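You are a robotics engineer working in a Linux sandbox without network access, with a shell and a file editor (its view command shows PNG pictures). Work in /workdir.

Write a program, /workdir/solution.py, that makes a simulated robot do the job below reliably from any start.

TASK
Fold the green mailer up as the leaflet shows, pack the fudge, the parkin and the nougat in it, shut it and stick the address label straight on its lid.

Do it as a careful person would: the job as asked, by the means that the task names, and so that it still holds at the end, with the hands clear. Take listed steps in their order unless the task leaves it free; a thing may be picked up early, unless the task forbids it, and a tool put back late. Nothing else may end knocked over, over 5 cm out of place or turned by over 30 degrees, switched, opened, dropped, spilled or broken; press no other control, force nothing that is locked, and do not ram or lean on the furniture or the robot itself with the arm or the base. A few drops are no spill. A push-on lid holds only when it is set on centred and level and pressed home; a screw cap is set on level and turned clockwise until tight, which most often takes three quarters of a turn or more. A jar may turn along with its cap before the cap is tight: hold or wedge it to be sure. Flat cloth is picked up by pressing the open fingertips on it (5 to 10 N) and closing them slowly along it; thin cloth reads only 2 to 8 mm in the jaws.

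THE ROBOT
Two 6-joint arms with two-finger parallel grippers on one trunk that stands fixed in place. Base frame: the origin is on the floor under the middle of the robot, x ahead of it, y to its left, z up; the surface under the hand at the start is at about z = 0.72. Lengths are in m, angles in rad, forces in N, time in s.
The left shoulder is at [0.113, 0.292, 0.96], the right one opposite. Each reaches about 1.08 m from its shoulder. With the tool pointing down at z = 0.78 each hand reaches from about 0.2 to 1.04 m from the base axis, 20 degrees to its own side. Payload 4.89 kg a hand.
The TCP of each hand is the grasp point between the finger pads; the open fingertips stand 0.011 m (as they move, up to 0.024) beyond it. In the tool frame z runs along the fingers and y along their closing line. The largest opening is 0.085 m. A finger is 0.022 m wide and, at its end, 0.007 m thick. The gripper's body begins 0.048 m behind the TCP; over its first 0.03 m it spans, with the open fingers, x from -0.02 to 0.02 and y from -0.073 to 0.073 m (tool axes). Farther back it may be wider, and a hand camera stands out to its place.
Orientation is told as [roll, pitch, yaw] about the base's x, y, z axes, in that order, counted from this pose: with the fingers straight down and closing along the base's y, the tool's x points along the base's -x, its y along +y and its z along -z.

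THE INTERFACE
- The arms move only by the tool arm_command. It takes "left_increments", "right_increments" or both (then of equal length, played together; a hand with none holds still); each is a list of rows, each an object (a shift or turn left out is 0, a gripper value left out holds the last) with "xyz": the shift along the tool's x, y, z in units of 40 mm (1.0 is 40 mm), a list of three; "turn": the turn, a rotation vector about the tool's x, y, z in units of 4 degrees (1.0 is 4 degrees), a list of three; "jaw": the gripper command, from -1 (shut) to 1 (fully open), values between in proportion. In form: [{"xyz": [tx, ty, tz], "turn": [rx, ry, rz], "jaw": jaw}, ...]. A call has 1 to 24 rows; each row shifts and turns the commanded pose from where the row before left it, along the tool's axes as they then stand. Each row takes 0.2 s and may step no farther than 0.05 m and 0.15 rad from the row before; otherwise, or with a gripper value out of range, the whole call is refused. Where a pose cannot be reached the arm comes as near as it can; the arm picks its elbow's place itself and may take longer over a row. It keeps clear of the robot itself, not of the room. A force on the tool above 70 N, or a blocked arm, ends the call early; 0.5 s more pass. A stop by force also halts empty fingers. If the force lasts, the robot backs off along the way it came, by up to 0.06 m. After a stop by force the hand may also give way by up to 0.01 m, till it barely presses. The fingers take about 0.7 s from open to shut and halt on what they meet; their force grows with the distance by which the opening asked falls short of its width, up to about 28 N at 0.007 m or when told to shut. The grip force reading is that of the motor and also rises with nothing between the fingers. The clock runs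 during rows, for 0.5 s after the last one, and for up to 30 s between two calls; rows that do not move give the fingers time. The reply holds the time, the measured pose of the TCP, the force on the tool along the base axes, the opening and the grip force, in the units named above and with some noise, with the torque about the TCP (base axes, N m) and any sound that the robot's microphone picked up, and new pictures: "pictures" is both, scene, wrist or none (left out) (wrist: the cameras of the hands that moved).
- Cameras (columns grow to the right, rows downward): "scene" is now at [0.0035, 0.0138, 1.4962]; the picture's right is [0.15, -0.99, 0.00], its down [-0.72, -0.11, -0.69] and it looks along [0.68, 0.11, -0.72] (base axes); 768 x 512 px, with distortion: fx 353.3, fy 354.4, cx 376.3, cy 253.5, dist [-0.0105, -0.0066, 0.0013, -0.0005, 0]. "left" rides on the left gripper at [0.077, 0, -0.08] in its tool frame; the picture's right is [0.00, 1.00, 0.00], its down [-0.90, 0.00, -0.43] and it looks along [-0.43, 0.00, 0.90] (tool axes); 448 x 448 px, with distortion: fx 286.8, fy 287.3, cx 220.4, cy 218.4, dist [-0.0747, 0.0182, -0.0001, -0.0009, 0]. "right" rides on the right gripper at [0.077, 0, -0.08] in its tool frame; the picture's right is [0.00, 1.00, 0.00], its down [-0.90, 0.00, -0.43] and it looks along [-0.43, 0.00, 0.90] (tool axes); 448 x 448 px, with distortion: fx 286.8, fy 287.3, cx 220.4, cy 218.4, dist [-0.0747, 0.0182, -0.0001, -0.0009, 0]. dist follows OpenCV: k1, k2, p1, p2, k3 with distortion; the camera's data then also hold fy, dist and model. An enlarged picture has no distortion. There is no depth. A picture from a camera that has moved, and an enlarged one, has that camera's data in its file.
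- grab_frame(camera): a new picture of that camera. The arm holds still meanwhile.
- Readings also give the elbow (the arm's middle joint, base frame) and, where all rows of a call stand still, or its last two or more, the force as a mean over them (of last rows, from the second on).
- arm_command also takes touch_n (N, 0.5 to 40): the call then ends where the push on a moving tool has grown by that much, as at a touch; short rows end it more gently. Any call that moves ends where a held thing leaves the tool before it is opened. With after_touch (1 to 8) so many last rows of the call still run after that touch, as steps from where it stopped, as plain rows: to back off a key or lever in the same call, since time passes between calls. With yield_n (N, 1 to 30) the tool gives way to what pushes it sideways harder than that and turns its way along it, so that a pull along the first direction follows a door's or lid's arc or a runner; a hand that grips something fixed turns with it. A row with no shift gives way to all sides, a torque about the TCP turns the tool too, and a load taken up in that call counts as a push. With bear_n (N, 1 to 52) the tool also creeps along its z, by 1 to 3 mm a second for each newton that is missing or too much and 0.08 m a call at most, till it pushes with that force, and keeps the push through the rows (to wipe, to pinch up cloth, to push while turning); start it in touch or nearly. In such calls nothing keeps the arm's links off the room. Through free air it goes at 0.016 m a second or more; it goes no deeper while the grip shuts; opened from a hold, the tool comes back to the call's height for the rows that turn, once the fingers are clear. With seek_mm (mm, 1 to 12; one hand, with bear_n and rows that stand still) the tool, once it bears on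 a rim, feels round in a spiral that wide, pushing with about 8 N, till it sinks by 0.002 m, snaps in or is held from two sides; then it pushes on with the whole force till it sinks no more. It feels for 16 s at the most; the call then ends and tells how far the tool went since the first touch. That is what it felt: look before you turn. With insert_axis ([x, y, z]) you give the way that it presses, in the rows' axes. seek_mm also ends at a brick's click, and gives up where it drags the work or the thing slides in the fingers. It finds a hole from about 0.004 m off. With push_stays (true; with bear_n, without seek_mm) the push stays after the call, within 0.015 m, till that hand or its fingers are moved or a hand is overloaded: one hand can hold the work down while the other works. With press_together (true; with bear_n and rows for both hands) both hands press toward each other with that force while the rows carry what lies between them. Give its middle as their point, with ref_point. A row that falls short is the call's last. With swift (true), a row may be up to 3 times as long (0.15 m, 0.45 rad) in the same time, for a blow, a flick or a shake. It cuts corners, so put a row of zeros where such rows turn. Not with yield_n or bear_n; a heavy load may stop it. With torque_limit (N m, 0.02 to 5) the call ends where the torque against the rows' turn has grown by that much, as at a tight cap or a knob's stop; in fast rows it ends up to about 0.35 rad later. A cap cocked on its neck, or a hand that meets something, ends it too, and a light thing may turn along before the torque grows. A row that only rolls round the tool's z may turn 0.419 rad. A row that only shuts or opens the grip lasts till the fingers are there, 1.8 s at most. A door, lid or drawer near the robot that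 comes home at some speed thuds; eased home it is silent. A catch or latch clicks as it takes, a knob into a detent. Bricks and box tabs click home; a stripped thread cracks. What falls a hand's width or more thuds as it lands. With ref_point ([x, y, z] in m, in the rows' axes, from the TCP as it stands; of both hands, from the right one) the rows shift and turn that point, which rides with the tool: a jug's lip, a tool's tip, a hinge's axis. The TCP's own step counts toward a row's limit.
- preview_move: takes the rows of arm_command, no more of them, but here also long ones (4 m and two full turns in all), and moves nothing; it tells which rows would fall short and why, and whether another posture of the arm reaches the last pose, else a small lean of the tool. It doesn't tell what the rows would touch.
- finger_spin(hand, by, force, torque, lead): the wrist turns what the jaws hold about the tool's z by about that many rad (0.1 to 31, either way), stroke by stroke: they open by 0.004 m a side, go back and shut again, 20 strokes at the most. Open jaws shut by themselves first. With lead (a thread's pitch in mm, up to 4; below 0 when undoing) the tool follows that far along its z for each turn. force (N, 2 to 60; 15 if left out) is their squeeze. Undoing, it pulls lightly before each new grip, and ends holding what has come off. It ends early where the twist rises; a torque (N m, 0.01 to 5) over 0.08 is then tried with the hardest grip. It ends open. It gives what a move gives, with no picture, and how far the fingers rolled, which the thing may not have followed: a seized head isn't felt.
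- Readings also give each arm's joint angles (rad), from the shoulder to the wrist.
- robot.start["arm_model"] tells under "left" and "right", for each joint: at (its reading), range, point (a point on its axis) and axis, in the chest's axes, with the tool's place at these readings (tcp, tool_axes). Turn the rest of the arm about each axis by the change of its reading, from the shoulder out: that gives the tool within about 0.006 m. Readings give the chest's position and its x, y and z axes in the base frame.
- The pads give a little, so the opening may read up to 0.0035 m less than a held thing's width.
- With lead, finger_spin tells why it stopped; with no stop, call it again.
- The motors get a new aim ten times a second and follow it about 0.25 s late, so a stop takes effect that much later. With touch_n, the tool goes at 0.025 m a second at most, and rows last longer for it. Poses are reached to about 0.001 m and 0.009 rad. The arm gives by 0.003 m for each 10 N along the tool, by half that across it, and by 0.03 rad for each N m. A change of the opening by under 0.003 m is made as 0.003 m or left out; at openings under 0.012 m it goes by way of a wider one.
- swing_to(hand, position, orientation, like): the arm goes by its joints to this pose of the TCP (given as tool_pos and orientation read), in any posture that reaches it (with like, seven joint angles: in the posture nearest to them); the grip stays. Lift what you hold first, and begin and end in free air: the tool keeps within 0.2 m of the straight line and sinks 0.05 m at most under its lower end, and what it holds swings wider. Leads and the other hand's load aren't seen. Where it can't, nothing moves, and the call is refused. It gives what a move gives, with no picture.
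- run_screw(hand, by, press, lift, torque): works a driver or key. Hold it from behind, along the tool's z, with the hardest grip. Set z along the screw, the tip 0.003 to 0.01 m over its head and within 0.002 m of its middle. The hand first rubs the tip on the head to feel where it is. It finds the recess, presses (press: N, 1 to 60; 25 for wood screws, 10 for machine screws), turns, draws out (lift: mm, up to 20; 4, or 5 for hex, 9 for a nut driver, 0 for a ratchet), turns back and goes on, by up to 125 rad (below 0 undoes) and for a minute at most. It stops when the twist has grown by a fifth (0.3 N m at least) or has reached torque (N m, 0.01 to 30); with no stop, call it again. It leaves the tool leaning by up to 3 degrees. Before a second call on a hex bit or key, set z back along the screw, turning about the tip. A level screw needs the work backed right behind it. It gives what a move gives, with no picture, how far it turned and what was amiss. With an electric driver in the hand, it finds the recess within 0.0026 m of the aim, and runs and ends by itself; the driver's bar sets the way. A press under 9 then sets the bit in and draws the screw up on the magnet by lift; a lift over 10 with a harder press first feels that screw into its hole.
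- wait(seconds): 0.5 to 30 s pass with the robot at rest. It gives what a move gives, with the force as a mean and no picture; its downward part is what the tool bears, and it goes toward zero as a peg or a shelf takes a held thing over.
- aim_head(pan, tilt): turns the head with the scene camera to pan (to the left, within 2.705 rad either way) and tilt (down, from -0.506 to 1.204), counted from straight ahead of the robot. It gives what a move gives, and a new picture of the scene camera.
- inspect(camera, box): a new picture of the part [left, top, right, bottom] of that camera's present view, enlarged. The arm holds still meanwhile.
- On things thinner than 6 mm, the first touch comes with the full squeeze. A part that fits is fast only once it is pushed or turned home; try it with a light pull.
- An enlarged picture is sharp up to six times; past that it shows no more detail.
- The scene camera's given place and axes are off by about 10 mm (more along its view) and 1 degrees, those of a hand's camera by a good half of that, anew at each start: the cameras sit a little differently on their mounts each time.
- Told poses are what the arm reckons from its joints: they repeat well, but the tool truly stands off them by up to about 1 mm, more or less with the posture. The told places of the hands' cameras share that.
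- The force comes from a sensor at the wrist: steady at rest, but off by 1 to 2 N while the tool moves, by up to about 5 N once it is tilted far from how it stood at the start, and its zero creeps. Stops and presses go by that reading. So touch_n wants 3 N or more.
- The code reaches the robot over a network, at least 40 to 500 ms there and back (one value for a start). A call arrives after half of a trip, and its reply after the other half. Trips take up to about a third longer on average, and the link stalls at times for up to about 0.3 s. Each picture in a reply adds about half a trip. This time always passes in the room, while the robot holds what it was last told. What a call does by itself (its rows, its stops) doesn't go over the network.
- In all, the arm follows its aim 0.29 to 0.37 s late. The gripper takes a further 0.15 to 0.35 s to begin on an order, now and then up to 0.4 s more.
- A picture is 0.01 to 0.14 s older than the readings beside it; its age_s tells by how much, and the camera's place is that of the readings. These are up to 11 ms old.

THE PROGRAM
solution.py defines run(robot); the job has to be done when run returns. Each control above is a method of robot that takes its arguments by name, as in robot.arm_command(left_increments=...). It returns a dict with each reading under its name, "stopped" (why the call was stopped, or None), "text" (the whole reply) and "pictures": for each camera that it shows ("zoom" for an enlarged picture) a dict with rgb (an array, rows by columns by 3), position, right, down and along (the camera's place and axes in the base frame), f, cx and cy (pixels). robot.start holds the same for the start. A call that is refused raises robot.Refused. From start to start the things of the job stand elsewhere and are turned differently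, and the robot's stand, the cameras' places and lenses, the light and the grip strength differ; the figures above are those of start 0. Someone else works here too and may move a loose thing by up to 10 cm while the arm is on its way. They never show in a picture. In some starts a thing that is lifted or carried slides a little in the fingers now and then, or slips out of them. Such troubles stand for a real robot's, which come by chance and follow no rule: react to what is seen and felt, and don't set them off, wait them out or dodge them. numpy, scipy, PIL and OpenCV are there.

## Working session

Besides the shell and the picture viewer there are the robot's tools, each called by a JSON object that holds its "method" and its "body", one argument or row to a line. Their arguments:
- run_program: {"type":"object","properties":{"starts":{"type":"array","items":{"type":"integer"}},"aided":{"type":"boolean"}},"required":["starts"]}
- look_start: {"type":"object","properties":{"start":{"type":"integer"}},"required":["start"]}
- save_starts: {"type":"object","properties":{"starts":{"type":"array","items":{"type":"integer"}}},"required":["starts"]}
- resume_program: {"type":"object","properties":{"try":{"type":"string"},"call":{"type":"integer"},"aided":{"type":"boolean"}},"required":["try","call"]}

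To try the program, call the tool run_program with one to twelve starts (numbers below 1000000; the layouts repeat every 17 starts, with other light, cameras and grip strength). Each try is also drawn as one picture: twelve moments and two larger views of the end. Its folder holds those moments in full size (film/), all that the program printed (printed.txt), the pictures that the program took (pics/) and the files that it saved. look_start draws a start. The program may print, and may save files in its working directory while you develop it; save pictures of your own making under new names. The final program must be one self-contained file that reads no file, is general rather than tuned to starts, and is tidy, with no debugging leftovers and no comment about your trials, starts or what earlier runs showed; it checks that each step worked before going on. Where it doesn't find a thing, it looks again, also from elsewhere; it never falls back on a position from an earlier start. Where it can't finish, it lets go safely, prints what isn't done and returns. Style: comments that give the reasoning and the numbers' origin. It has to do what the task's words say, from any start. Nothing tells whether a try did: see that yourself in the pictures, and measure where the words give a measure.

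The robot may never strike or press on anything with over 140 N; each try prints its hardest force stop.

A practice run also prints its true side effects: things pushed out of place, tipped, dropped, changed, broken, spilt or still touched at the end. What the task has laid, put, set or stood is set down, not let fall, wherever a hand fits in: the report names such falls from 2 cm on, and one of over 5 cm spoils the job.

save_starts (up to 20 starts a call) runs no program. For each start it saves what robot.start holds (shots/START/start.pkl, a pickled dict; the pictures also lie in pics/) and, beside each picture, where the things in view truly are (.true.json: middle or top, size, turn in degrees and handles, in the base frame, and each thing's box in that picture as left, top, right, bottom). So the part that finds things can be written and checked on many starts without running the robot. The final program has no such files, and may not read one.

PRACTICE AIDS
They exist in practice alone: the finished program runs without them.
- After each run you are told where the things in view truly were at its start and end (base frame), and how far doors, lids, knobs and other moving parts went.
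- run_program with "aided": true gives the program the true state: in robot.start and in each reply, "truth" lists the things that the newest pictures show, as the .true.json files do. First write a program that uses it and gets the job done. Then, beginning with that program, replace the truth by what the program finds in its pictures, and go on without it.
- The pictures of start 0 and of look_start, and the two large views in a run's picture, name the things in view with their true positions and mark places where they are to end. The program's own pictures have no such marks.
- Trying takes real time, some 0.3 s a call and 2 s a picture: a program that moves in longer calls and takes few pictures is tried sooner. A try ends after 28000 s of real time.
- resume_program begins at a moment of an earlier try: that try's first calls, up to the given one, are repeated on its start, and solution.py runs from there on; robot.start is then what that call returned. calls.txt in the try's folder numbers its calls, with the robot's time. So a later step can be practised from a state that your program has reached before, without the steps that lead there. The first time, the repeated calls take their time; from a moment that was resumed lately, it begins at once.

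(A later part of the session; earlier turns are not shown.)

```bash
cd /workdir && cat src/fold.py src/lid.py
```

```text
# ---------------------------------------------------------------------------
# Folding the tray
# ---------------------------------------------------------------------------

PRY = 56.                   # opening of the jaws that raise a flap
# A crease sets slowly: held for 8 s, it springs back to 0.6 of its bend.  Front and
# back wall can be bent until their ears meet the side flaps, and then rest at 80 degrees.
DWELL = 8.
WALL_BEND, EAR_BEND, WING_BEND, TUCK_BEND, LID_BACK = 143., 148., 165., 85., -26.
SHUT = 83.                  # a lid that its tuck does not hold springs back to 70 degrees or less


class Flap:
    """All that hangs on one crease of the base, taken as one stiff panel."""

    def __init__(self, box, facing, distance, length, mirror=1):
        self.heading, self.mirror = box.yaw + facing, mirror
        self.out, self.along = level(self.heading), level(self.heading + 90 * mirror)
        self.crease = box.origin + distance * self.out + CARD / 2 * UP
        self.length = length
        self.pried = min(22., length / 6)    # how high its edge is lifted by friction

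    def point(self, radius, angle, along):
        """A point on its outer face when it is raised by angle."""
        ray, normal = (cos(a) * self.out + sin(a) * UP for a in (angle, angle - 90))
        return self.crease + along * self.along + radius * ray + CARD / 2 * normal

    def pusher(self, point, yaw, lean=0.):
        """Fingers side by side along the crease, leaning outward, with the middle
        of their tips' inner edge at point."""
        return tip_pose(point, yaw, PRY, lean, self.heading, corner=-self.out)

    def prier(self, point, yaw, finger, skew, roll):
        """Open fingers with the outer corner of one (+1 or -1 along the crease) at
        point; skew turns finger +1 ahead of the other, and roll raises it."""
        return tip_pose(point, yaw + skew * self.mirror, PRY, roll, self.heading - 90 * self.mirror,
                        corner=finger * self.along - self.out)

    def sweep(self, along, yaw, angles, lean):
        """Poses that push it through these angles.  While it is flatter than the
        fingers, its free edge rides on their side, held by friction and so by a
        squeeze along the card, until the push is steeper than the friction angle
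        of 30 degrees.  Later the tips push on its face, and low down, where they
        bend no other crease."""
        poses = []
        for angle in angles:
            tilt = min(lean, angle / 3)
            depth = np.interp(angle, (10, 50), (self.pried - 2, 12))
            squeeze = np.interp(self.length * sin(angle), (30, 70), (2, 0.5))
            if angle < 90 - tilt:
                edge = self.point(self.length - squeeze, angle, along)
                point = edge - depth * (sin(tilt) * self.out + cos(tilt) * UP)
            else:
                radius = self.length - squeeze - depth
                point = self.point(np.interp(angle, (100, 130), (radius, min(radius, 95))), angle, along)
            poses.append(self.pusher(point, yaw, tilt))
        return poses

    def bend(self, along, yaw, angles, lean):
        radius = min(self.length - 12.5, 95)
        return [self.pusher(self.point(radius, angle, along), yaw, lean) for angle in angles]


# The lengths run from the crease to the free edge of the wall, the tuck and the inner wall.
def front_flap(box, mirror):
    return Flap(box, -90, HALF_DEPTH, 72.6, mirror)


def back_flap(box):
    return Flap(box, 90, HALF_DEPTH, 264.)


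def side_flap(box, side):
    return Flap(box, 90 - 90 * side, HALF_LENGTH, 152., side)


def plan_front(box):
    """Of the ways to pin the base and raise the front wall, that which leaves most
    room between the arms: (room, hand, mirror, yaw, the other hand's pose).  The
    finger that pries keeps clear of the thumb notch, and the pin is in line with it."""
    plans = []
    for hand, mirror, flip, spin, away in product(HANDS, (-1, 1), (0, 180), (0, 90, 180, 270), (45, 90, 135)):
        other, flap, spot = OTHER[hand], front_flap(box, mirror), box.at(22 * mirror, 28, CARD)
        pin = tip_pose(spot, wrist_yaw(other, spot, box.yaw + spin), 0, 15, box.yaw + away)
        yaw = wrist_yaw(hand, box.origin, flap.heading + flip)
        poses = [flap.prier(flap.point(flap.length + 12, 0, 25), yaw, 1, 6, roll) for roll in (0, 10)]
        poses += flap.sweep(-10, yaw, (20, 70, 110, WALL_BEND), 15)
        gap = min(arm_gap(**{hand: pose, other: pin}) for pose in poses)
        if reaches(other, pin.shifted(60 * UP)) and reaches(hand, poses[0].shifted(60 * UP)):
            plans.append((gap, hand, mirror, yaw, pin))
    return max(plans, key=lambda plan: plan[0], default=(-1e3,))


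def plan_drag(box, ways, along=0.):
    """The first of these ways that a hand can follow with the front wall in its grip,
    this far along it and below the thumb notch: (way, hand, poses), or None."""
    for way in ways:
        middle = way[len(way) // 2]
        for hand, flip in product(sorted(HANDS, key=lambda hand: SIDE[hand] * middle.origin[1]), (0, 180)):
            offset = wrist_yaw(hand, middle.origin, middle.yaw + flip) - middle.yaw
            poses = [tip_pose(at.at(along, -HALF_DEPTH, 32), at.yaw + offset) for at in (box, *way)]
            if all(abs(pose.yaw - wrist_middle(hand, pose.tcp)) < 160 and reaches(hand, pose.shifted(50 * UP))
                   for pose in poses):
                return way, hand, poses
    return None


class Folder(Bench):
    def pry(self, hand, flap, along, yaw, squeeze):
        """Get a finger below the edge of a flap that lies flat, and return the flap's
        angle then.  No fingertip fits under the card, so one finger is pressed against
        the edge and lifts it by friction while the other stays down on the table,
        ready to take over."""
        arms, half, lift = self.arms, PRY / 2 + FINGER, flap.pried
        corner = flap.point(flap.length + 9, 0, along + half)
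        start = flap.prier(corner, yaw, 1, 6, 0)
        arms.travel({hand: start.shifted(25 * UP)}, CLEAR)
        if not arms.feel(hand, -31 * UP) or arms.measured(hand).tip[2] > TABLE + 6:
            raise Missed('the fingers did not find the table')
        floor = arms.measured(hand).tip[2]
        arms.go(hand, arms.aim[hand].shifted(3 * UP), arms.aim[hand].at_height(floor + 0.1))
        free = arms.force(hand)
        while (arms.force(hand) - free) @ flap.out < 3:     # a touch that builds up no force was a rub on the table
            beyond = (arms.aim[hand].tcp - start.tcp) @ flap.out + 20
            if beyond < 1 or not arms.feel(hand, -beyond * flap.out, 4, 1):
                raise Missed("the fingers did not find the card's edge")
            edge = corner + arms.aim[hand].tcp - start.tcp
            arms.go(hand, arms.aim[hand].shifted(-squeeze * flap.out))
        flap.crease = flap.crease + ((edge - corner) @ flap.out + 9) * flap.out

        def held(height):
            return edge + height * UP - (squeeze + height ** 2 / (2 * flap.length)) * flap.out
        roll = np.degrees(np.arcsin((lift - 1) / (2 * half)))
        low = held(lift) - 2 * half * cos(roll) * flap.along - (lift - 1) * UP
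        arms.go(hand, *[flap.prier(held(t * lift), yaw, 1, 6, t * roll) for t in steps(0, 1, 2.5 / lift)[1:]])
        arms.go(hand, flap.prier(held(lift), yaw, 1, 0, roll), flap.prier(low, yaw, -1, -6, roll), swing=3)
        return np.degrees(np.arcsin((lift + 8) / flap.length))

    def take_up(self, hand, flap, angle, along, yaw, lean, squeeze=3.):
        """Get the fingers behind a flap that rests at this angle, and return its angle then."""
        if flap.length * sin(angle) < flap.pried + 8:
            angle = self.pry(hand, flap, along, yaw, squeeze)
            self.arms.go(hand, *flap.sweep(along, yaw, [angle], lean), swing=3)
        else:
            pose, = flap.sweep(along, yaw, [angle], lean)
            self.arms.travel({hand: pose.shifted(30 * flap.out)}, max(CLEAR, pose.tip[2] + 40))
            self.arms.go(hand, pose, step=10)
        return angle

    def set_wall(self, hand, flap, angle, along, yaw, lean):
        """Bend a wall well past upright, let its crease set, and ease it back."""
        self.arms.go(hand, *flap.sweep(along, yaw, steps(angle, WALL_BEND, 3 if flap.length > 100 else 6), lean))
        self.arms.call('wait', seconds=DWELL)
        back = flap.bend(along, yaw, steps(WALL_BEND, 70, 10), lean)
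        self.arms.go(hand, *back, back[-1].shifted(lean * 2 * flap.out))

    def raise_front(self):
        gap, *plan = plan_front(self.box)
        if gap < 10:
            raise Missed('the front wall is out of reach')
        hand, mirror, yaw, pin = plan
        # Lifting this short flap takes a squeeze of 15 N, which the pin has to outdo at a friction of 0.55.
        self.pin(OTHER[hand], pin, 45)
        flap = front_flap(self.box, mirror)
        angle = self.take_up(hand, flap, self.folds.get('front', 0), -10, yaw, 15, squeeze=4)
        self.set_wall(hand, flap, angle, -10, yaw, 15)
        self.arms.let_up(OTHER[hand])

    def drag(self, plan):
        """Take the mailer by its front wall and slide it along a planned way."""
        if plan is None:
            raise Failed('no hand can slide the mailer to a free place')
        arms, (_, hand, poses) = self.arms, plan
        self.onto_mailer(hand, poses[0].jaws(60))
        arms.jaws(hand, 0)
        stopped = arms.opening(hand) < 1 or arms.go(hand, *poses[1:], step=20, swing=4)
        arms.jaws(hand, 60)
        turned = arms.aim[hand].yaw - poses[0].yaw
        offset = turn(turned * UP) @ (self.box.origin - poses[0].tcp)
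        self.box = Frame(vec(*(arms.aim[hand].tcp + offset)[:2], TABLE), wrap(self.box.yaw + turned))
        if stopped:
            raise Missed('the front wall slipped from the fingers')

    def raise_back(self):
        """The back wall is raised by the far edge of the tuck.  The lid comes down over
        the base when it is bent, so the pin stands on the left flap."""
        spot = self.box.at(-158, -22, CARD)
        self.pin('left', tip_pose(spot, wrist_yaw('left', spot, self.box.yaw), 0, 35, self.box.yaw + 180, -UP), 30)
        flap, yaw = back_flap(self.box), self.box.yaw + 270
        angle = self.take_up('right', flap, self.folds.get('back', 0), 10, yaw, 30)
        self.set_wall('right', flap, angle, 10, yaw, 30)
        self.arms.go('right', tip_pose(self.box.at(320, 170, 130), 90))     # round the lid's wing
        self.arms.let_up('left')

    def face(self, name, folds, x, y):
        """Where a spot of the blank lies on a panel's outer face, and the face's normal."""
        point, beyond = self.box.to_world(placed(name, folds, np.array([(x, y, -CARD / 2), (x, y, -CARD / 2 - 1)])))
        return point, beyond - point

    def against(self, name, angle, spot, lean, toward):
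        """Shut fingers with their tips against the outer face of a panel that is folded by
        angle, at this spot of the blank; they lean toward a heading in the mailer's frame."""
        point, normal = self.face(name, {**self.folds, name: angle}, *spot)
        pose = tip_pose(point, self.box.yaw - SQUARE, 0, lean, self.box.yaw + toward)
        return pose.shifted(abs(normal @ pose.axes[:, :2]) @ (11, FINGER) * normal)

    def pin_base(self, hand):
        side = SIDE[hand]
        spot = self.box.at(45 * side, -2, CARD)
        self.pin(hand, tip_pose(spot, self.box.yaw + 90 + 90 * side, 0, 8, self.box.yaw + 90 - 90 * side), 25)

    def fold_ears(self, hand):
        """Turn in the ears on this hand's side, pushing 44 mm from their creases.  At the
        back the fingers lean far out at first, to pass under the lid's wing; the leans
        are those at which the gripper's body clears the model's panels."""
        arms, side = self.arms, SIDE[hand]
        self.pin_base(OTHER[hand])
        for wall, end in (('front', -1), ('back', 1)):
            name = f'{hand} {wall} ear'

            def pose(angle):
                if wall == 'front':
                    lean, swung = 15, -40 + angle / 2.5
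                else:
                    lean = np.interp(angle, (0, 45, 90, 150), (57, 55, 38, 20))
                    swung = np.interp(angle, (0, 45, 90, 150), (-20, 0, 20, 25))
                return self.against(name, angle, (144 * side, 88 * end), lean, 90 - side * (90 + end * swung))
            if self.folds.get(name, 0) < 72:
                start = pose(0).shifted(self.box.way(0, 14 * end))
                arms.travel({hand: start.shifted(self.box.way(60 * side, 0, 45))}, TABLE + 100)
                arms.go(hand, start, *map(pose, steps(0, EAR_BEND, 8)))
                arms.call('wait', seconds=DWELL)
                arms.go(hand, *map(pose, steps(EAR_BEND, 70, 15)), pose(70).shifted(self.box.way(90 * side, 0, 70)))
        arms.let_up(OTHER[hand])

    def rolled(self, side, angle, radius, outer=90.):
        """A point on an inner wall that is rolled in by angle while the outer wall is
        raised by outer.  Of the two creases at the top the outer one gives first."""
        hand, top = HANDS[side > 0], min(90, 0.7 * angle)
        folds = {hand + ' outer': outer, hand + ' top': top, hand + ' inner': angle - top}
        return self.face(hand + ' inner', folds, side * (183 + radius), -20)[0]

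    def straddle(self, side, angle, creased=False):
        """Jaws across a side wall: one fingertip on the inner wall, which is rolled
        in by angle, the other outside the outer wall.  An open finger curls up when
        it is pushed end on, so the hand leans to take the push on its pad.  A wall that
        is creased already sags outward, and is taken shorter so that its edge can't slip by."""
        out = self.box.way(side, 0)
        if creased:
            lean = np.interp(angle, (84, 115), (25, 0))
            gap, radius = 0.5, np.interp(angle, (130, 160), (48, 63))
        else:
            lean = np.interp(angle, (90, 120, 150), (25, 18, 0))
            gap, radius = np.interp(angle, (84, 100, 145), (5, 3, 0.5)), 63     # 9 mm short of the wall's edge
        inner = self.rolled(side, angle, radius)
        inner[2] = max(inner[2], TABLE + 17.5)      # from 160 degrees on, the wall rides up on its tabs
        opening = (HALF_LENGTH + CARD / 2 + gap - (inner - self.box.origin) @ out) / cos(lean)
        middle = inner + opening / 2 * (cos(lean) * out - sin(lean) * UP)
        return tip_pose(middle, self.box.yaw + 90, opening, lean, heading(out))

    def draw_walls_up(self, hand):
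        """Hold the front and the back wall upright with one hand: its open fingers
        press on the tops of two ears and drag them toward each other."""
        arms, side = self.arms, SIDE[hand]

        def pose(z, opening):
            return tip_pose(self.box.at(102 * side, -1, z), self.box.yaw + 90 + 90 * side, opening)
        arms.travel({hand: pose(86, OPEN)}, CLEAR)
        if not arms.feel(hand, -16 * UP):
            raise Missed('the ears were not under the hand')
        top = arms.measured(hand).tip[2] - TABLE
        arms.go(hand, *[pose(top - 3 + t * (68 - top), OPEN - 33 * t) for t in np.linspace(0, 1, 9)])
        arms.hold_down(hand, 14)

    def raise_side(self, hand, first):
        """Raise a side flap, begin to roll its inner half in, and bring the jaws across it."""
        arms, side, other = self.arms, SIDE[hand], OTHER[hand]
        self.pin_base(other)
        flap, yaw = side_flap(self.box, side), self.box.yaw + 90 + 90 * side
        angle = self.take_up(hand, flap, self.folds.get(hand + ' outer', 0), -20, yaw, 15)
        self.box = Frame(self.box.origin + flap.crease - side_flap(self.box, side).crease, self.box.yaw)
        self.loose = {hand + ' outer': 27, hand + ' top': 0}
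        if first:       # crease it and lay it back, so that it does not push the unpinned mailer away
            arms.go(hand, *flap.sweep(-20, yaw, [*steps(angle, 55, 4), *steps(55, 27, 5)], 15))
            arms.let_up(other)
            self.draw_walls_up(other)
        arms.go(hand, *flap.sweep(-20, yaw, steps(30 if first else angle, 88, 4), 15))
        arms.go(hand, *[flap.pusher(self.rolled(side, a, 60), yaw, 15 - a / 4) for a in steps(0, 60, 8)])
        # A quarter turn about the finger that lies on the card, while the jaws open fully.
        turning = []
        for spin, opening, roll in np.linspace((0, PRY, 60), (90, OPEN - 1, 72), 13)[1:]:
            behind = 11 * cos(spin) + (opening / 2 + FINGER) * sin(spin)
            turning.append(tip_pose(self.rolled(side, roll, 62) + behind * flap.out, yaw - side * spin, opening))
        arms.go(hand, *turning)
        arms.go(hand, self.straddle(side, 84), step=5, swing=4)
        if first:
            arms.insist(other, arms.aim[other].at_height(TABLE + 72))

    def regain_side(self, hand, first, outer, roll):
        """Bring the jaws across a side wall that has sprung back half rolled: the inner
        finger presses the roll down until the outer one is below its top, and that one
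        then sets it upright.  This pushes the mailer, so the other hand keeps its hold."""
        side = SIDE[hand]
        if first:
            self.draw_walls_up(OTHER[hand])
        else:
            self.pin_base(OTHER[hand])
        upright = self.straddle(side, 84, creased=True)
        sprung = self.rolled(side, min(roll, 174 - outer), 48, outer) - self.rolled(side, 84, 48)
        self.arms.travel({hand: upright.shifted(sprung + self.box.way(12 * side, 0, 12))}, CLEAR + 40)
        leaning = upright.shifted(self.box.way(side * (WALL * cos(outer) + 8), 0, -17 * cos(outer)))
        self.arms.go(hand, leaning, upright, step=5)

    def fold_side(self, hand):
        """Raise a side wall, roll its inner half in over the ears, and push its tabs
        into the slots.  The roll jams on the ears unless front and back wall stand
        upright; for the first side the other hand has to hold them so."""
        arms, side, first = self.arms, SIDE[hand], not self.locked
        outer, top = (self.folds.get(f'{hand} {crease}', 0) for crease in ('outer', 'top'))
        creased = outer > 70 or outer + top > 90
        if creased:
            self.regain_side(hand, first, outer, top)
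        else:
            self.raise_side(hand, first)
        self.loose = {hand + ' outer': 48, hand + ' top': 105}      # about 0.6 of upright, and of the full roll
        way = [self.straddle(side, 84).shifted(self.box.way(55 * side, 0, 20)), self.straddle(side, 84, creased)]
        with suppress(Missed):
            for angle in (100, 115, 130, 145, 160, 170):
                way.append(self.straddle(side, angle, creased))
                arms.insist(hand, way[-1], step=4, swing=3)
                if arms.opening(hand) > way[-1].opening + 8:
                    raise Missed('the roll jams')
            self.push_tabs(hand)
        # A wall that has not locked springs back, and would wedge between jaws that rose
        # straight up.  So they undo the roll and follow it outward.
        for pose in way[::-1]:
            with suppress(Overloaded):
                arms.insist(hand, pose, step=10)
        arms.go(hand, arms.aim[hand].at_height(CLEAR))
        arms.let_up(OTHER[hand])

    def push_tabs(self, hand):
        """Squeeze the rolled wall, which brings its tabs over the slots, and push it down.
        The pads begin to slide at about 30 N, with the arm 12 mm behind its aim; each
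        stroke takes the tabs a little deeper, until both click."""
        arms, side = self.arms, SIDE[hand]
        home = self.straddle(side, 180).jaws(0).shifted(self.box.way(-0.7 * side, 0, 1))
        for _ in range(2 * ATTEMPTS):
            arms.insist(hand, home, step=2)
            if arms.opening(hand) > 13:     # the tabs stick on the floor: ease them by lifting
                arms.insist(hand, home.shifted(4 * UP), step=1)
            if arms.opening(hand) < 7:      # not three layers of card
                return
            if arms.opening(hand) < 13:
                for depth in (14, 18, 21, 24):
                    clicked = arms.clicks >= 2
                    arms.insist(hand, home.shifted(-depth * UP), step=2)
                    if clicked:
                        break
                arms.insist(hand, replace(arms.aim[hand], tcp=arms.measured(hand).tcp), step=5)
            arms.insist(hand, arms.aim[hand].jaws(arms.opening(hand) + 11))
            if arms.clicks >= 2:
                self.locked.add(hand)
                self.loose = {}
                self.folds.update({'front': 89.5, 'back': 89.5, hand + ' front ear': 90, hand + ' back ear': 90,
                                   hand + ' outer': 90, hand + ' top': 82, hand + ' inner': 98})
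                return
            arms.insist(hand, home.jaws(arms.aim[hand].opening))

    # -- the lid ------------------------------------------------------------

    def pin_wall(self, hand):
        """Hold the mailer down by the outer edge of a side wall's top, where the lid passes the fingers."""
        side = SIDE[hand]
        spot = self.box.at(109 * side, -25, 76)
        self.pin(hand, tip_pose(spot, self.box.yaw + 90 + 90 * side, 0, 18, self.box.yaw + 90 - 90 * side), 18)

    def fold_wing(self, hand):
        """Turn in a wing like a back ear.  It has to rest past square, to go down inside the wall."""
        arms, side = self.arms, SIDE[hand]

        def pose(angle):
            lean, swung = (np.interp(angle, (0, 45, 90, 170), knots) for knots in ((55, 55, 45, 40), (-25, 5, 30, 60)))
            return self.against(hand + ' wing', angle, (136 * side, 178), lean, 90 - side * (90 + swung))
        self.pin_wall(OTHER[hand])
        start = pose(0).shifted(self.box.way(0, 16))
        arms.travel({hand: start.shifted(self.box.way(80 * side, 0, 20))}, CLEAR)
        arms.go(hand, start, *map(pose, steps(0, WING_BEND, 8)))
        arms.call('wait', seconds=DWELL)
        arms.go(hand, *map(pose, steps(WING_BEND, 75, 15)), pose(75).shifted(self.box.way(90 * side, -30, 30)))
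        arms.let_up(OTHER[hand])

    def crease_tuck(self):
        """Take the tuck from beyond its free edge and bend it toward the front."""
        arms, now = self.arms, self.folds.get('tuck', 0)

        def grip(tuck, opening=0.):
            point = self.box.to_world(placed('tuck', {**self.folds, 'tuck': tuck}, vec(30, 302, 0)))
            lean = self.folds['back'] + self.folds['lid'] + tuck - 90
            return tip_pose(point, self.box.yaw + 180, 0, lean, self.box.yaw - 90).jaws(opening)

        def beyond(pose):
            return pose.shifted(-60 * pose.axes[:, 2])
        self.pin_wall('left')
        arms.travel({'right': beyond(grip(now, OPEN))}, TABLE + 300)
        arms.go('right', grip(now, OPEN))
        arms.jaws('right', 0)
        arms.go('right', *map(grip, steps(now, TUCK_BEND, 5)))
        arms.call('wait', seconds=5)
        arms.go('right', *map(grip, steps(TUCK_BEND, 50, 5)))
        arms.jaws('right', 50)
        arms.go('right', beyond(arms.aim['right']))
        arms.let_up('left')

    def astride(self, lid, tuck, gap=0.):
        """Open fingers astride the tuck's crease, one tip on the lid, one on the tuck."""
        folds = {**self.folds, 'lid': lid, 'tuck': tuck}
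        rear, rear_normal = self.face('lid', folds, 30, 232)
        front, front_normal = self.face('tuck', folds, 30, 301)
        span = rear + gap * rear_normal - front - gap * front_normal
        lean = np.degrees(np.arcsin(span[2] / np.linalg.norm(span)))
        middle = front + gap * front_normal + span / 2
        return tip_pose(middle, self.box.yaw + 180, np.linalg.norm(span), lean, self.box.yaw - 90)

    def on_lid(self, lid, lean, opening):
        """The rear fingertip's inner edge on the lid."""
        point, _ = self.face('lid', {**self.folds, 'lid': lid}, 30, 232)
        across = cos(lean) * self.box.way(0, -1) - sin(lean) * UP
        return tip_pose(point + opening / 2 * across, self.box.yaw + 180, opening, lean, self.box.yaw - 90)

    def shut_lid(self):
        """One finger brings the lid down while the other curls the tuck in, until its edge
        is behind the front wall: at 112 degrees it passes it by 8 mm, and at 114 it would
        meet the wings.  Then the first finger alone presses the lid home."""
        arms = self.arms
        self.pin_wall('left')
        start = self.astride(self.folds['lid'] + 4, self.folds['tuck'], 6)
        arms.travel({'right': start.shifted(-40 * start.axes[:, 2] + 15 * UP)}, TABLE + 300)
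        arms.go('right', start)
        for lid, tuck in ((5, 50), (12, 65), (20, 80), (30, 95), (40, 106), (50, 112), (58, 112), (64, 111), (70, 106)):
            if lid > self.folds['lid']:
                arms.insist('right', self.astride(lid, tuck), step=5, swing=3)
        for lid, lean, opening in ((70, 35, 56), (72, 15, 56), (75, -5, 56), (78, -15, 50),
                                   (80, -15, 0), (84, -8, 0), (92, 0, 0)):
            arms.insist('right', self.on_lid(lid, lean, opening), step=4, swing=4)
        arms.call('wait', seconds=DWELL)
        arms.go('right', arms.aim['right'].at_height(CLEAR), step=10)
        arms.let_up('left')

    def reopen_lid(self):
        """Bend a lid that did not stay shut back past upright, with a finger under the
        tuck's corner.  The tuck curls only against a lid that resists from the start."""
        def pose(lid):
            tip = self.box.to_world(placed('tuck', {**self.folds, 'lid': lid}, vec(66, 295, 14)))
            return tip_pose(tip, self.box.yaw + 180, 0, 55, self.box.yaw)
        arms, now = self.arms, self.folds['lid']
        self.pin_wall('left')
        arms.travel({'right': pose(now + 4).shifted(self.box.way(70, 0))}, CLEAR + 40)
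        arms.go('right', pose(now + 4), *map(pose, steps(now, LID_BACK, 5)), step=15)
        arms.call('wait', seconds=DWELL)
        arms.go('right', *map(pose, steps(LID_BACK, 25, 10)), pose(25).shifted(self.box.way(90, 0)))
        arms.let_up('left')

    def work_lid(self, step):
        """Do a step, and find the angles of lid and tuck.  From the head, the bent tuck is
        seen edge on, and a lid that stands ajar has the outline of a shut one.  So a hand
        looks from the side, with its camera nearly level."""
        try:
            step()
        except Overloaded:
            self.withdraw()
        self.park()
        beside = tip_pose(self.box.at(-200, 0, 210), self.box.yaw, OPEN, 55, self.box.yaw + 180)
        self.arms.travel({'left': beside}, beside.tip[2])
        covered = coverage(self.eyes.grab('left'))
        states = [{**self.folds, 'lid': lid, 'tuck': tuck} for lid in range(90, -22, -3) for tuck in range(102, -1, -6)]
        self.folds = max(states, key=partial(covered, self.box))
        if self.folds['lid'] > SHUT:
            self.folds['tuck'] = 90     # it is hidden behind the front wall
```

```bash
cd /workdir && cat src/bench.py src/model.py src/dev.py
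```

```text
# ---------------------------------------------------------------------------
# What all steps share: looking at the mailer, holding it, trying again
# ---------------------------------------------------------------------------

CLEAR = TABLE + 140         # fingertips pass over the walls, the sweets and the feeder
PARK = {hand: tip_pose(vec(400, -520 * SIDE[hand], TABLE + 300), 0) for hand in HANDS}    # out of the camera's way
ATTEMPTS = 4


def within_reach(hand, pose):
    """The pose, drawn toward the middle of the hand's range as far as it takes."""
    way = (vec(450, -300 * SIDE[hand], 0) - pose.tcp) * (1, 1, 0)
    return next(option for option in (pose.shifted(t * way) for t in np.linspace(0, 1, 21)) if reaches(hand, option))


class Bench:
    def __init__(self, robot):
        self.arms = Arms(robot)
        self.eyes = Eyes(self.arms)
        self.box = None     # the mailer's frame
        self.folds = {}     # the angle of each crease that has been worked
        self.locked = set()     # the sides whose tabs have clicked home
        self.loose = {}     # where the creases of a side that is under way would spring back to

    def park(self, *hands):
        away = {hand: PARK[hand] for hand in hands or HANDS
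                if np.linalg.norm(self.arms.aim[hand].tcp - PARK[hand].tcp) > 10}
        if away:
            self.arms.travel(away, CLEAR)

    def withdraw(self):
        """Set down what the hands hold, end any press, and get them out of the way."""
        arms = self.arms
        for hand in HANDS:
            if arms.holds(hand):
                arms.feel(hand, (TABLE + 2 - arms.aim[hand].tip[2]) * UP)
                arms.jaws(hand, arms.opening(hand) + 15)
            arms.let_up(hand)
        self.park()

    def look_down(self, hand, point, spin=0., height=300.):
        """A picture of the hand's camera from over this point."""
        tip = vec(*point[:2], TABLE + height)
        self.arms.travel({hand: within_reach(hand, tip_pose(tip, wrist_middle(hand, tip) + spin, OPEN))}, tip[2])
        return self.eyes.grab(hand)

    def overviews(self):
        """Pictures of the table: from the head, then from each hand in turn."""
        self.park()
        yield self.eyes.grab('scene')
        for hand in HANDS:
            view = self.look_down(hand, vec(650, -300 * SIDE[hand]), height=340)
            self.park()
            yield view

    def picture(self, box, *states):
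        return self.eyes.zoom(box.to_world(np.vstack([mailer_points(folds) for folds in states])))

    def find_blank(self):
        for view in self.overviews():
            box = search_mailer(view, {})
            if box:
                box, _ = fit_mailer([view], box, {})
                if Outline(view, box, {}).agreement(12) > 0.7:    # loosely: the camera's error is not known yet
                    return box
        raise Failed('the mailer is not to be seen')

    def calibrate(self):
        """The cameras sit up to 10 mm and 1 degree off on their mounts, and the folding
        needs 2 mm.  The flat blank is their target.  A hand that sees it with its wrist
        turned both ways tells its true place, a picture from further aside its true
        turn, and these give the head's error.  So one hand's three pictures are enough."""
        for _ in range(ATTEMPTS):
            box = self.find_blank()
            views = [self.picture(box, {})]
            places = [fit_mailer(views, box, {})[0]]
            for hand in HANDS:
                for spin, aside in ((-80, 0), (80, 0), (0, 150)):
                    view = self.look_down(hand, box.at(*MIDDLE) - aside * vec(0.6, 0.8 * SIDE[hand], 0), spin)
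                    place, _ = fit_mailer([view], cover_mailer(view, {}, [box]), {})
                    if Outline(view, place, {}).agreement(12) > 0.7:    # not dazzled
                        views.append(view)
                        places.append(place)
                self.park(hand)
            self.box, _ = fit_mailer(views, places[0], {}, apart=places)
            # If the blank was moved meanwhile, the pictures do not agree with each other.
            again, _ = fit_mailer([self.picture(box, {})], places[0], {})
            agreement = min(Outline(view, self.box, {}).agreement(2) for view in views)
            if len(views) > 3 and gap_between(again, places[0]) < 1.5 and agreement > 0.6:
                self.eyes.errors.update({view.camera: view.error for view in views})
                return
        raise Failed('the pictures of the blank do not agree')

    def see(self, **expected):
        """Park the hands and find the mailer again: where it was, or else anywhere.
        The creases named have been worked, and should rest at these angles."""
        self.park()
        expected.update(self.loose)
        hoped = {**self.folds, **expected}
        free = set(expected) if self.locked else {'front', 'back', 'lid', *expected} & set(hoped)
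        yaws = self.box.yaw + np.arange(-60, 61, 10)    # once shut, it looks the same from behind
        guesses = (search_mailer(view, folds, yaws) for view in self.overviews() for folds in (hoped, self.folds))
        for guess in filter(None, chain([self.box], guesses)):
            view = self.picture(guess, hoped, self.folds)
            box, folds = fit_mailer([view], guess, hoped, free)
            for name in expected:
                folds[name] = best_fold(view, box, folds, name)
            box, folds = fit_mailer([view], box, folds, free)
            if Outline(view, box, folds).agreement() > 0.62:    # green on green hides some of the edges
                self.box, self.folds = box, folds
                return view
        raise Failed('the mailer is not to be seen')

    def check(self):
        """A glance past the arms: is the mailer still in its place?  The hands' paths
        allow for a few mm, and the arms hide up to half of its outline."""
        view = self.picture(self.box, self.folds)
        box, _ = fit_mailer([view], self.box, self.folds, reaches=(6, 4, 3, 2))
        if gap_between(box, self.box) > 6 or Outline(view, box, self.folds).agreement() < 0.5:
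            raise Missed('the mailer has been moved')
        self.box = box

    def achieve(self, step, done, trouble, **expected):
        """Do a step, and look whether it is done; if not, do it again."""
        for _ in range(ATTEMPTS):
            try:
                step()
                self.see(**expected)
            except Missed:
                self.withdraw()
                self.see(**{name: self.folds.get(name, 0) for name in expected})
            if done():
                return
        raise Failed(trouble)

    def come_down(self, hand, pose):
        """Come down to a pose from above, softly, in case something is in the way."""
        if self.arms.go(hand, pose, touch_n=7.):
            raise Missed('the hand met something')

    def onto_mailer(self, hand, pose):
        """Go over the pose, see that the mailer has not been moved, and come down."""
        self.arms.travel({hand: raised(hand, pose, max(CLEAR - 40, pose.tip[2] + 30))}, CLEAR)
        self.check()
        self.come_down(hand, pose)

    def pin(self, hand, pose, force):
        self.onto_mailer(hand, pose.shifted(10 * UP))
        if not self.arms.press(hand, force):
            raise Missed('the mailer was not under the hand')
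        self.check()

    def is_clear(self, hand, pose, height):
        """Whether the hand can come down to the pose from this height without meeting the mailer."""
        return all(clearance(hand, pose.shifted(z * UP), self.box, self.folds) > 0 for z in steps(0, height, 60))

    def slide(self, hand, spot, by, force):
        """Press on a thing at this spot and draw it along the table.  The fingers lean
        the way that it goes, as far as they must to reach and to clear the mailer."""
        poses = (tip_pose(spot, wrist_yaw(hand, spot, heading(by), period), 0, lean, heading(by), -UP)
                 for lean in range(0, 51, 10) for period in (180, 360))
        pose = next((pose for pose in poses if self.is_clear(hand, pose, 60)), None)
        if pose is None:
            raise Failed('a thing lies out of reach')
        self.arms.travel({hand: pose.shifted(40 * UP)}, CLEAR)
        if self.arms.feel(hand, -44 * UP):
            pressed = self.arms.aim[hand].shifted(-force / 2 * UP)
            self.arms.go(hand, pressed, pressed.shifted(by), step=8)
        self.arms.let_up(hand)


# ---------------------------------------------------------------------------
# The mailer.  Its frame lies on the table under the middle of the base, with x
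# to its right and y toward the lid.  The sizes are those of the flat blank.
# ---------------------------------------------------------------------------

TABLE = 720.
CARD = 2.6                  # thickness; the creases hinge half way through it
HALF_LENGTH, HALF_DEPTH = 103.2, 64.
WALL = 73.
MIDDLE = vec(0, 60, 0)      # of the smallest circle round the blank
SQUARE = -90.               # the mailer's yaw with its front toward the robot


def _panels():
    """name: (the panel it hangs on, its outline).  An outline begins at one end of
    the crease and ends at the other, and runs counter-clockwise."""
    def whole(half):
        return half + [(-x, y) for x, y in half[::-1]]

    panels = {
        'base': (None, whole([(103.2, -64), (103.2, 64)])),
        'front': ('base', whole([(-100, -64), (-100, -136.8), (-12, -136.8), (-7, -128.5)])),
        'back': ('base', whole([(100, 64), (100, 137)])),
        'lid': ('back', whole([(92, 137), (92, 261.7)])),
        'tuck': ('lid', whole([(87, 261.7), (87, 310), (82, 322), (69, 328.3)]))}
    on_the_right = {
        'outer': ('base', [(103.2, -64), (176.3, -64), (176.3, 64), (103.2, 64)]),
        'top': ('outer', [(176.3, -61), (183, -61), (183, 61), (176.3, 61)]),
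        'inner': ('top', [(183, -60.7), (255.2, -57.8), (255.2, 57.8), (183, 60.7)]),
        'front ear': ('front', [(100, -135), (135, -132.3), (160, -120), (160, -66.5), (100, -66.5)]),
        'back ear': ('back', [(100, 66.5), (160, 66.5), (160, 120), (135, 132.3), (100, 135)]),
        'wing': ('lid', [(92, 140), (109, 143.7), (128, 156.5), (156, 191.5), (156, 232.3), (92, 255)])}
    for name, (parent, outline) in on_the_right.items():
        for side in HANDS:
            points = [(SIDE[side] * x, y) for x, y in outline][::SIDE[side]]
            panels[f'{side} {name}'] = (f'{side} {parent}' if parent in on_the_right else parent, points)
    return {name: (parent, np.c_[outline, np.zeros(len(outline))]) for name, (parent, outline) in panels.items()}


PANELS = _panels()


def panel_frames(folds):
    """name: the rotation and shift that take a panel from the flat blank (z from the
    card's middle) to its place in the mailer, with the creases folded by these angles."""
    frames = {}
    for name, (parent, outline) in PANELS.items():
        rotation, shift = frames.get(parent, (np.eye(3), CARD / 2 * UP))
        if folds.get(name):
            fold = turn(folds[name] * unit(outline[0] - outline[-1]))
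            rotation, shift = rotation @ fold, shift + rotation @ (outline[0] - fold @ outline[0])
        frames[name] = rotation, shift
    return frames


def placed(name, folds, points):
    rotation, shift = panel_frames(folds)[name]
    return points @ rotation.T + shift


def mailer_points(folds):
    """The corners of all panels."""
    return np.vstack([PANELS[name][1] @ rotation.T + shift for name, (rotation, shift) in panel_frames(folds).items()])

# ======================= dev only =======================
import pickle,os,sys,traceback
np.set_printoptions(suppress=True,linewidth=200)
def log(*a):
    with open('log.txt','a') as f: print(*a,file=f)
def short(n): return n.replace('green mailer ','').replace('green ','')
def truth(g): return {short(t['name']):t for t in g.reading.get('truth',[])}
def tframe(t): return Frame(vec(t['centre'][0]*1000,t['centre'][1]*1000,720),t['yaw'])
def where():
    f=sys._getframe(2); names=[]
    while f:
        n=f.f_code.co_name
        if not n.startswith(('_','<')) and n not in('call','move','go','run','achieve','wrapped'): names.append(n)
        f=f.f_back
        if n=='run': break
    return '<'.join(names[:3])
_call=Arms.call
JOB=[None]; FORCE=None
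def _c(s,name,**k):
    s.n=getattr(s,'n',0)+1
    r=_call(s,name,**k)
    s.known={**getattr(s,'known',{}),**truth(s)}
    for l in r['text'].split('\n'):
        if name not in('inspect','grab_frame') and l and not l.startswith(('t:','left_','right_','chest','head','truth','left joints','right joints')) and 'changed by as much' not in l and 'stops so far' not in l: log(f'   [{s.n}]>',l[:250])
    if name in('inspect','grab_frame'):
        cam=k['camera']; pic=r['pictures']['zoom' if name=='inspect' else cam]
        os.makedirs('snaps',exist_ok=True); j=JOB[0]
        pickle.dump({'pic':pic,'camera':cam,'truth':dict(s.known),'errors':dict(j.eyes.errors),'wood':j.eyes.woods.get(cam),'box':j.box and (j.box.origin,j.box.yaw),'folds':dict(j.folds),'t':s.reading['t']},open(f'snaps/{s.n:03d}_{where().replace("<","-")}_{cam}.pkl','wb'))
    return r
Arms.call=_c
def state(g,b):
    T=truth(g); o=' '.join(f"{''.join(w[0] for w in n.split())}={t['now']:.0f}" for n,t in sorted(T.items()) if 'now' in t and abs(t['now'])>1.5)
    if 'mailer' in T and b: o+=f" box={np.round(b.to_local(vec(*T['mailer']['centre'])*1000))},{T['mailer']['yaw']-b.yaw:.1f},{T['mailer']['tilt']}"
    return o
_play=Arms._play
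def _p(g,part,options):
    r=_play(g,part,options); b=JOB[0].box or Frame(vec(0,0,720),0); B=turn(b.yaw*UP)
    o=f'[{g.n} {g.reading["t"]:.0f}s] {where()}{" STOP" if r else ""}'
    for h in part:
        m=g.measured(h); o+=f' |{h[0]} {np.round(b.to_local(m.tip),1)} e={np.round((m.tcp-g.aim[h].tcp)@B,1)} F={np.round(g.force(h)@B,1)} o={g.opening(h):.1f}'
    log(' '.join((o+' '+state(g,JOB[0].box)).split())); return r
Arms._play=_p
def traced(owner,name,show):
    f=getattr(owner,name) if owner else globals()[name]
    def wrapped(*a,**k):
        try: r=f(*a,**k)
        except (Missed,Failed) as e: log(f'!! {name}: {type(e).__name__} {e}'); raise
        log(f'** [{JOB[0].arms.n}] {name}:',show(r,*a)); return r
    if owner: setattr(owner,name,wrapped)
    else: globals()[name]=wrapped
def fr(f): return f and f'{f.origin.round(1)} {f.yaw:.1f}'
def vs(f,n):
    t=JOB[0].arms.known.get(n)
    return fr(f), f and t and f'true-found {(vec(*t["centre"])*1000-f.origin).round(1)} {wrap(t["yaw"]-f.yaw,180):.1f} tilt {t["tilt"]}'
def seen(j): return vs(j.box,'mailer'),{''.join(w[0] for w in n.split()):round(float(a)) for n,a in j.folds.items()},state(j.arms,None)
traced(Bench,'see',lambda v,j:(round(Outline(v,j.box,j.folds).agreement(),2),seen(j)))
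traced(Bench,'check',lambda v,j:vs(j.box,'mailer'))
traced(Bench,'calibrate',lambda v,j:(vs(j.box,'mailer'),{c:e.round(2) for c,e in j.eyes.errors.items()}))
traced(None,'find_sweet',lambda f,v,n,*z:(n,v.camera,vs(f,n)))
traced(None,'find_label',lambda f,v,*z:(v.camera,vs(f,'address label')))
traced(None,'hanging_label',lambda f,v,p:f and (p.to_local(f.origin).round(1),round(f.yaw-p.yaw,1)))
traced(None,'plan_front',lambda p,b:p[:4])
traced(Job,'work_lid',lambda v,j,s:seen(j))
traced(Job,'workplace',lambda f,j:fr(f))
for _n in('pry','pick','carry','peel_label','drag','slid','draw_out','slide'): traced(Job,_n,lambda r,*a:r if isinstance(r,(int,float)) else '')
_init=Missed.__init__
def _i(s,*a): log('!! Missed:',*a); _init(s,*a)
Missed.__init__=_i
KEEP=('box','folds','locked','packed','goal')
def flat(x):
    if isinstance(x,(Frame,Pose,View)): return ('@obj',type(x).__name__,flat(x.__dict__))
    if isinstance(x,dict): return {k:flat(v) for k,v in x.items()}
    return x
def unflat(x):
    if isinstance(x,tuple) and len(x)==3 and isinstance(x[0],str) and x[0]=='@obj':
        o=object.__new__(globals()[x[1]]); o.__dict__.update(unflat(x[2])); return o
    if isinstance(x,dict): return {k:unflat(v) for k,v in x.items()}
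    return x
def save(job,k):
    g=job.arms; g.call('wait',seconds=0.5)
    eyes={a:v for a,v in job.eyes.__dict__.items() if a!='arms'}; sc=eyes['scene']=unflat(flat(eyes['scene']))
    for a in('red','blue','light','green','screened'): sc.__dict__.pop(a,0)
    state=flat({'job':{a:getattr(job,a) for a in KEEP if hasattr(job,a)},'eyes':eyes,'aim':g.aim,'stage':k,'n':g.n,'known':g.known})
    pickle.dump({'t':g.reading['t'],'pos':g.reading['left_tool_pos'],'state':state},open(f'stage_{k:02d}_call{g.n}.pkl','wb'))
def run(robot):
    if robot.start['t']>1: Eyes.__init__=lambda s,a:setattr(s,'arms',a)
    job=JOB[0]=Job(robot); g=job.arms; g.n=0; g.known=truth(g); first=0; base=0
    if robot.start['t']>1:
        import glob
        for p in sorted(glob.glob('/workdir/runs/*/stage_*.pkl'),reverse=True):
            d=pickle.load(open(p,'rb'))
            if FORCE and FORCE in p or not FORCE and abs(d['t']-robot.start['t'])<1e-3 and np.allclose(d['pos'],robot.start['left_tool_pos'],atol=3e-4): break
        else: raise SystemExit('no saved stage')
        d=unflat(d['state']); job.__dict__.update(d['job']); job.eyes.__dict__.update(d['eyes']); g.aim=d['aim']; first=d['stage']; g.n=d['n']; g.known=d['known']
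        log('resumed',p)
        if FORCE: g.aim={h:g.measured(h) for h in HANDS}; job.see()
    try:
        for k,(name,step) in list(enumerate(job.steps()))[first:LAST]:
            if k>first: save(job,k)
            log(f'===== {k} {name} (call {g.n}, {g.reading["t"]:.0f}s)'); step()
        save(job,k+1); log('===== DONE',g.n,g.reading['t'])
    except Exception as e:
        log('===== FAILED',traceback.format_exc()[-700:]); print('FAILED',repr(e))
```

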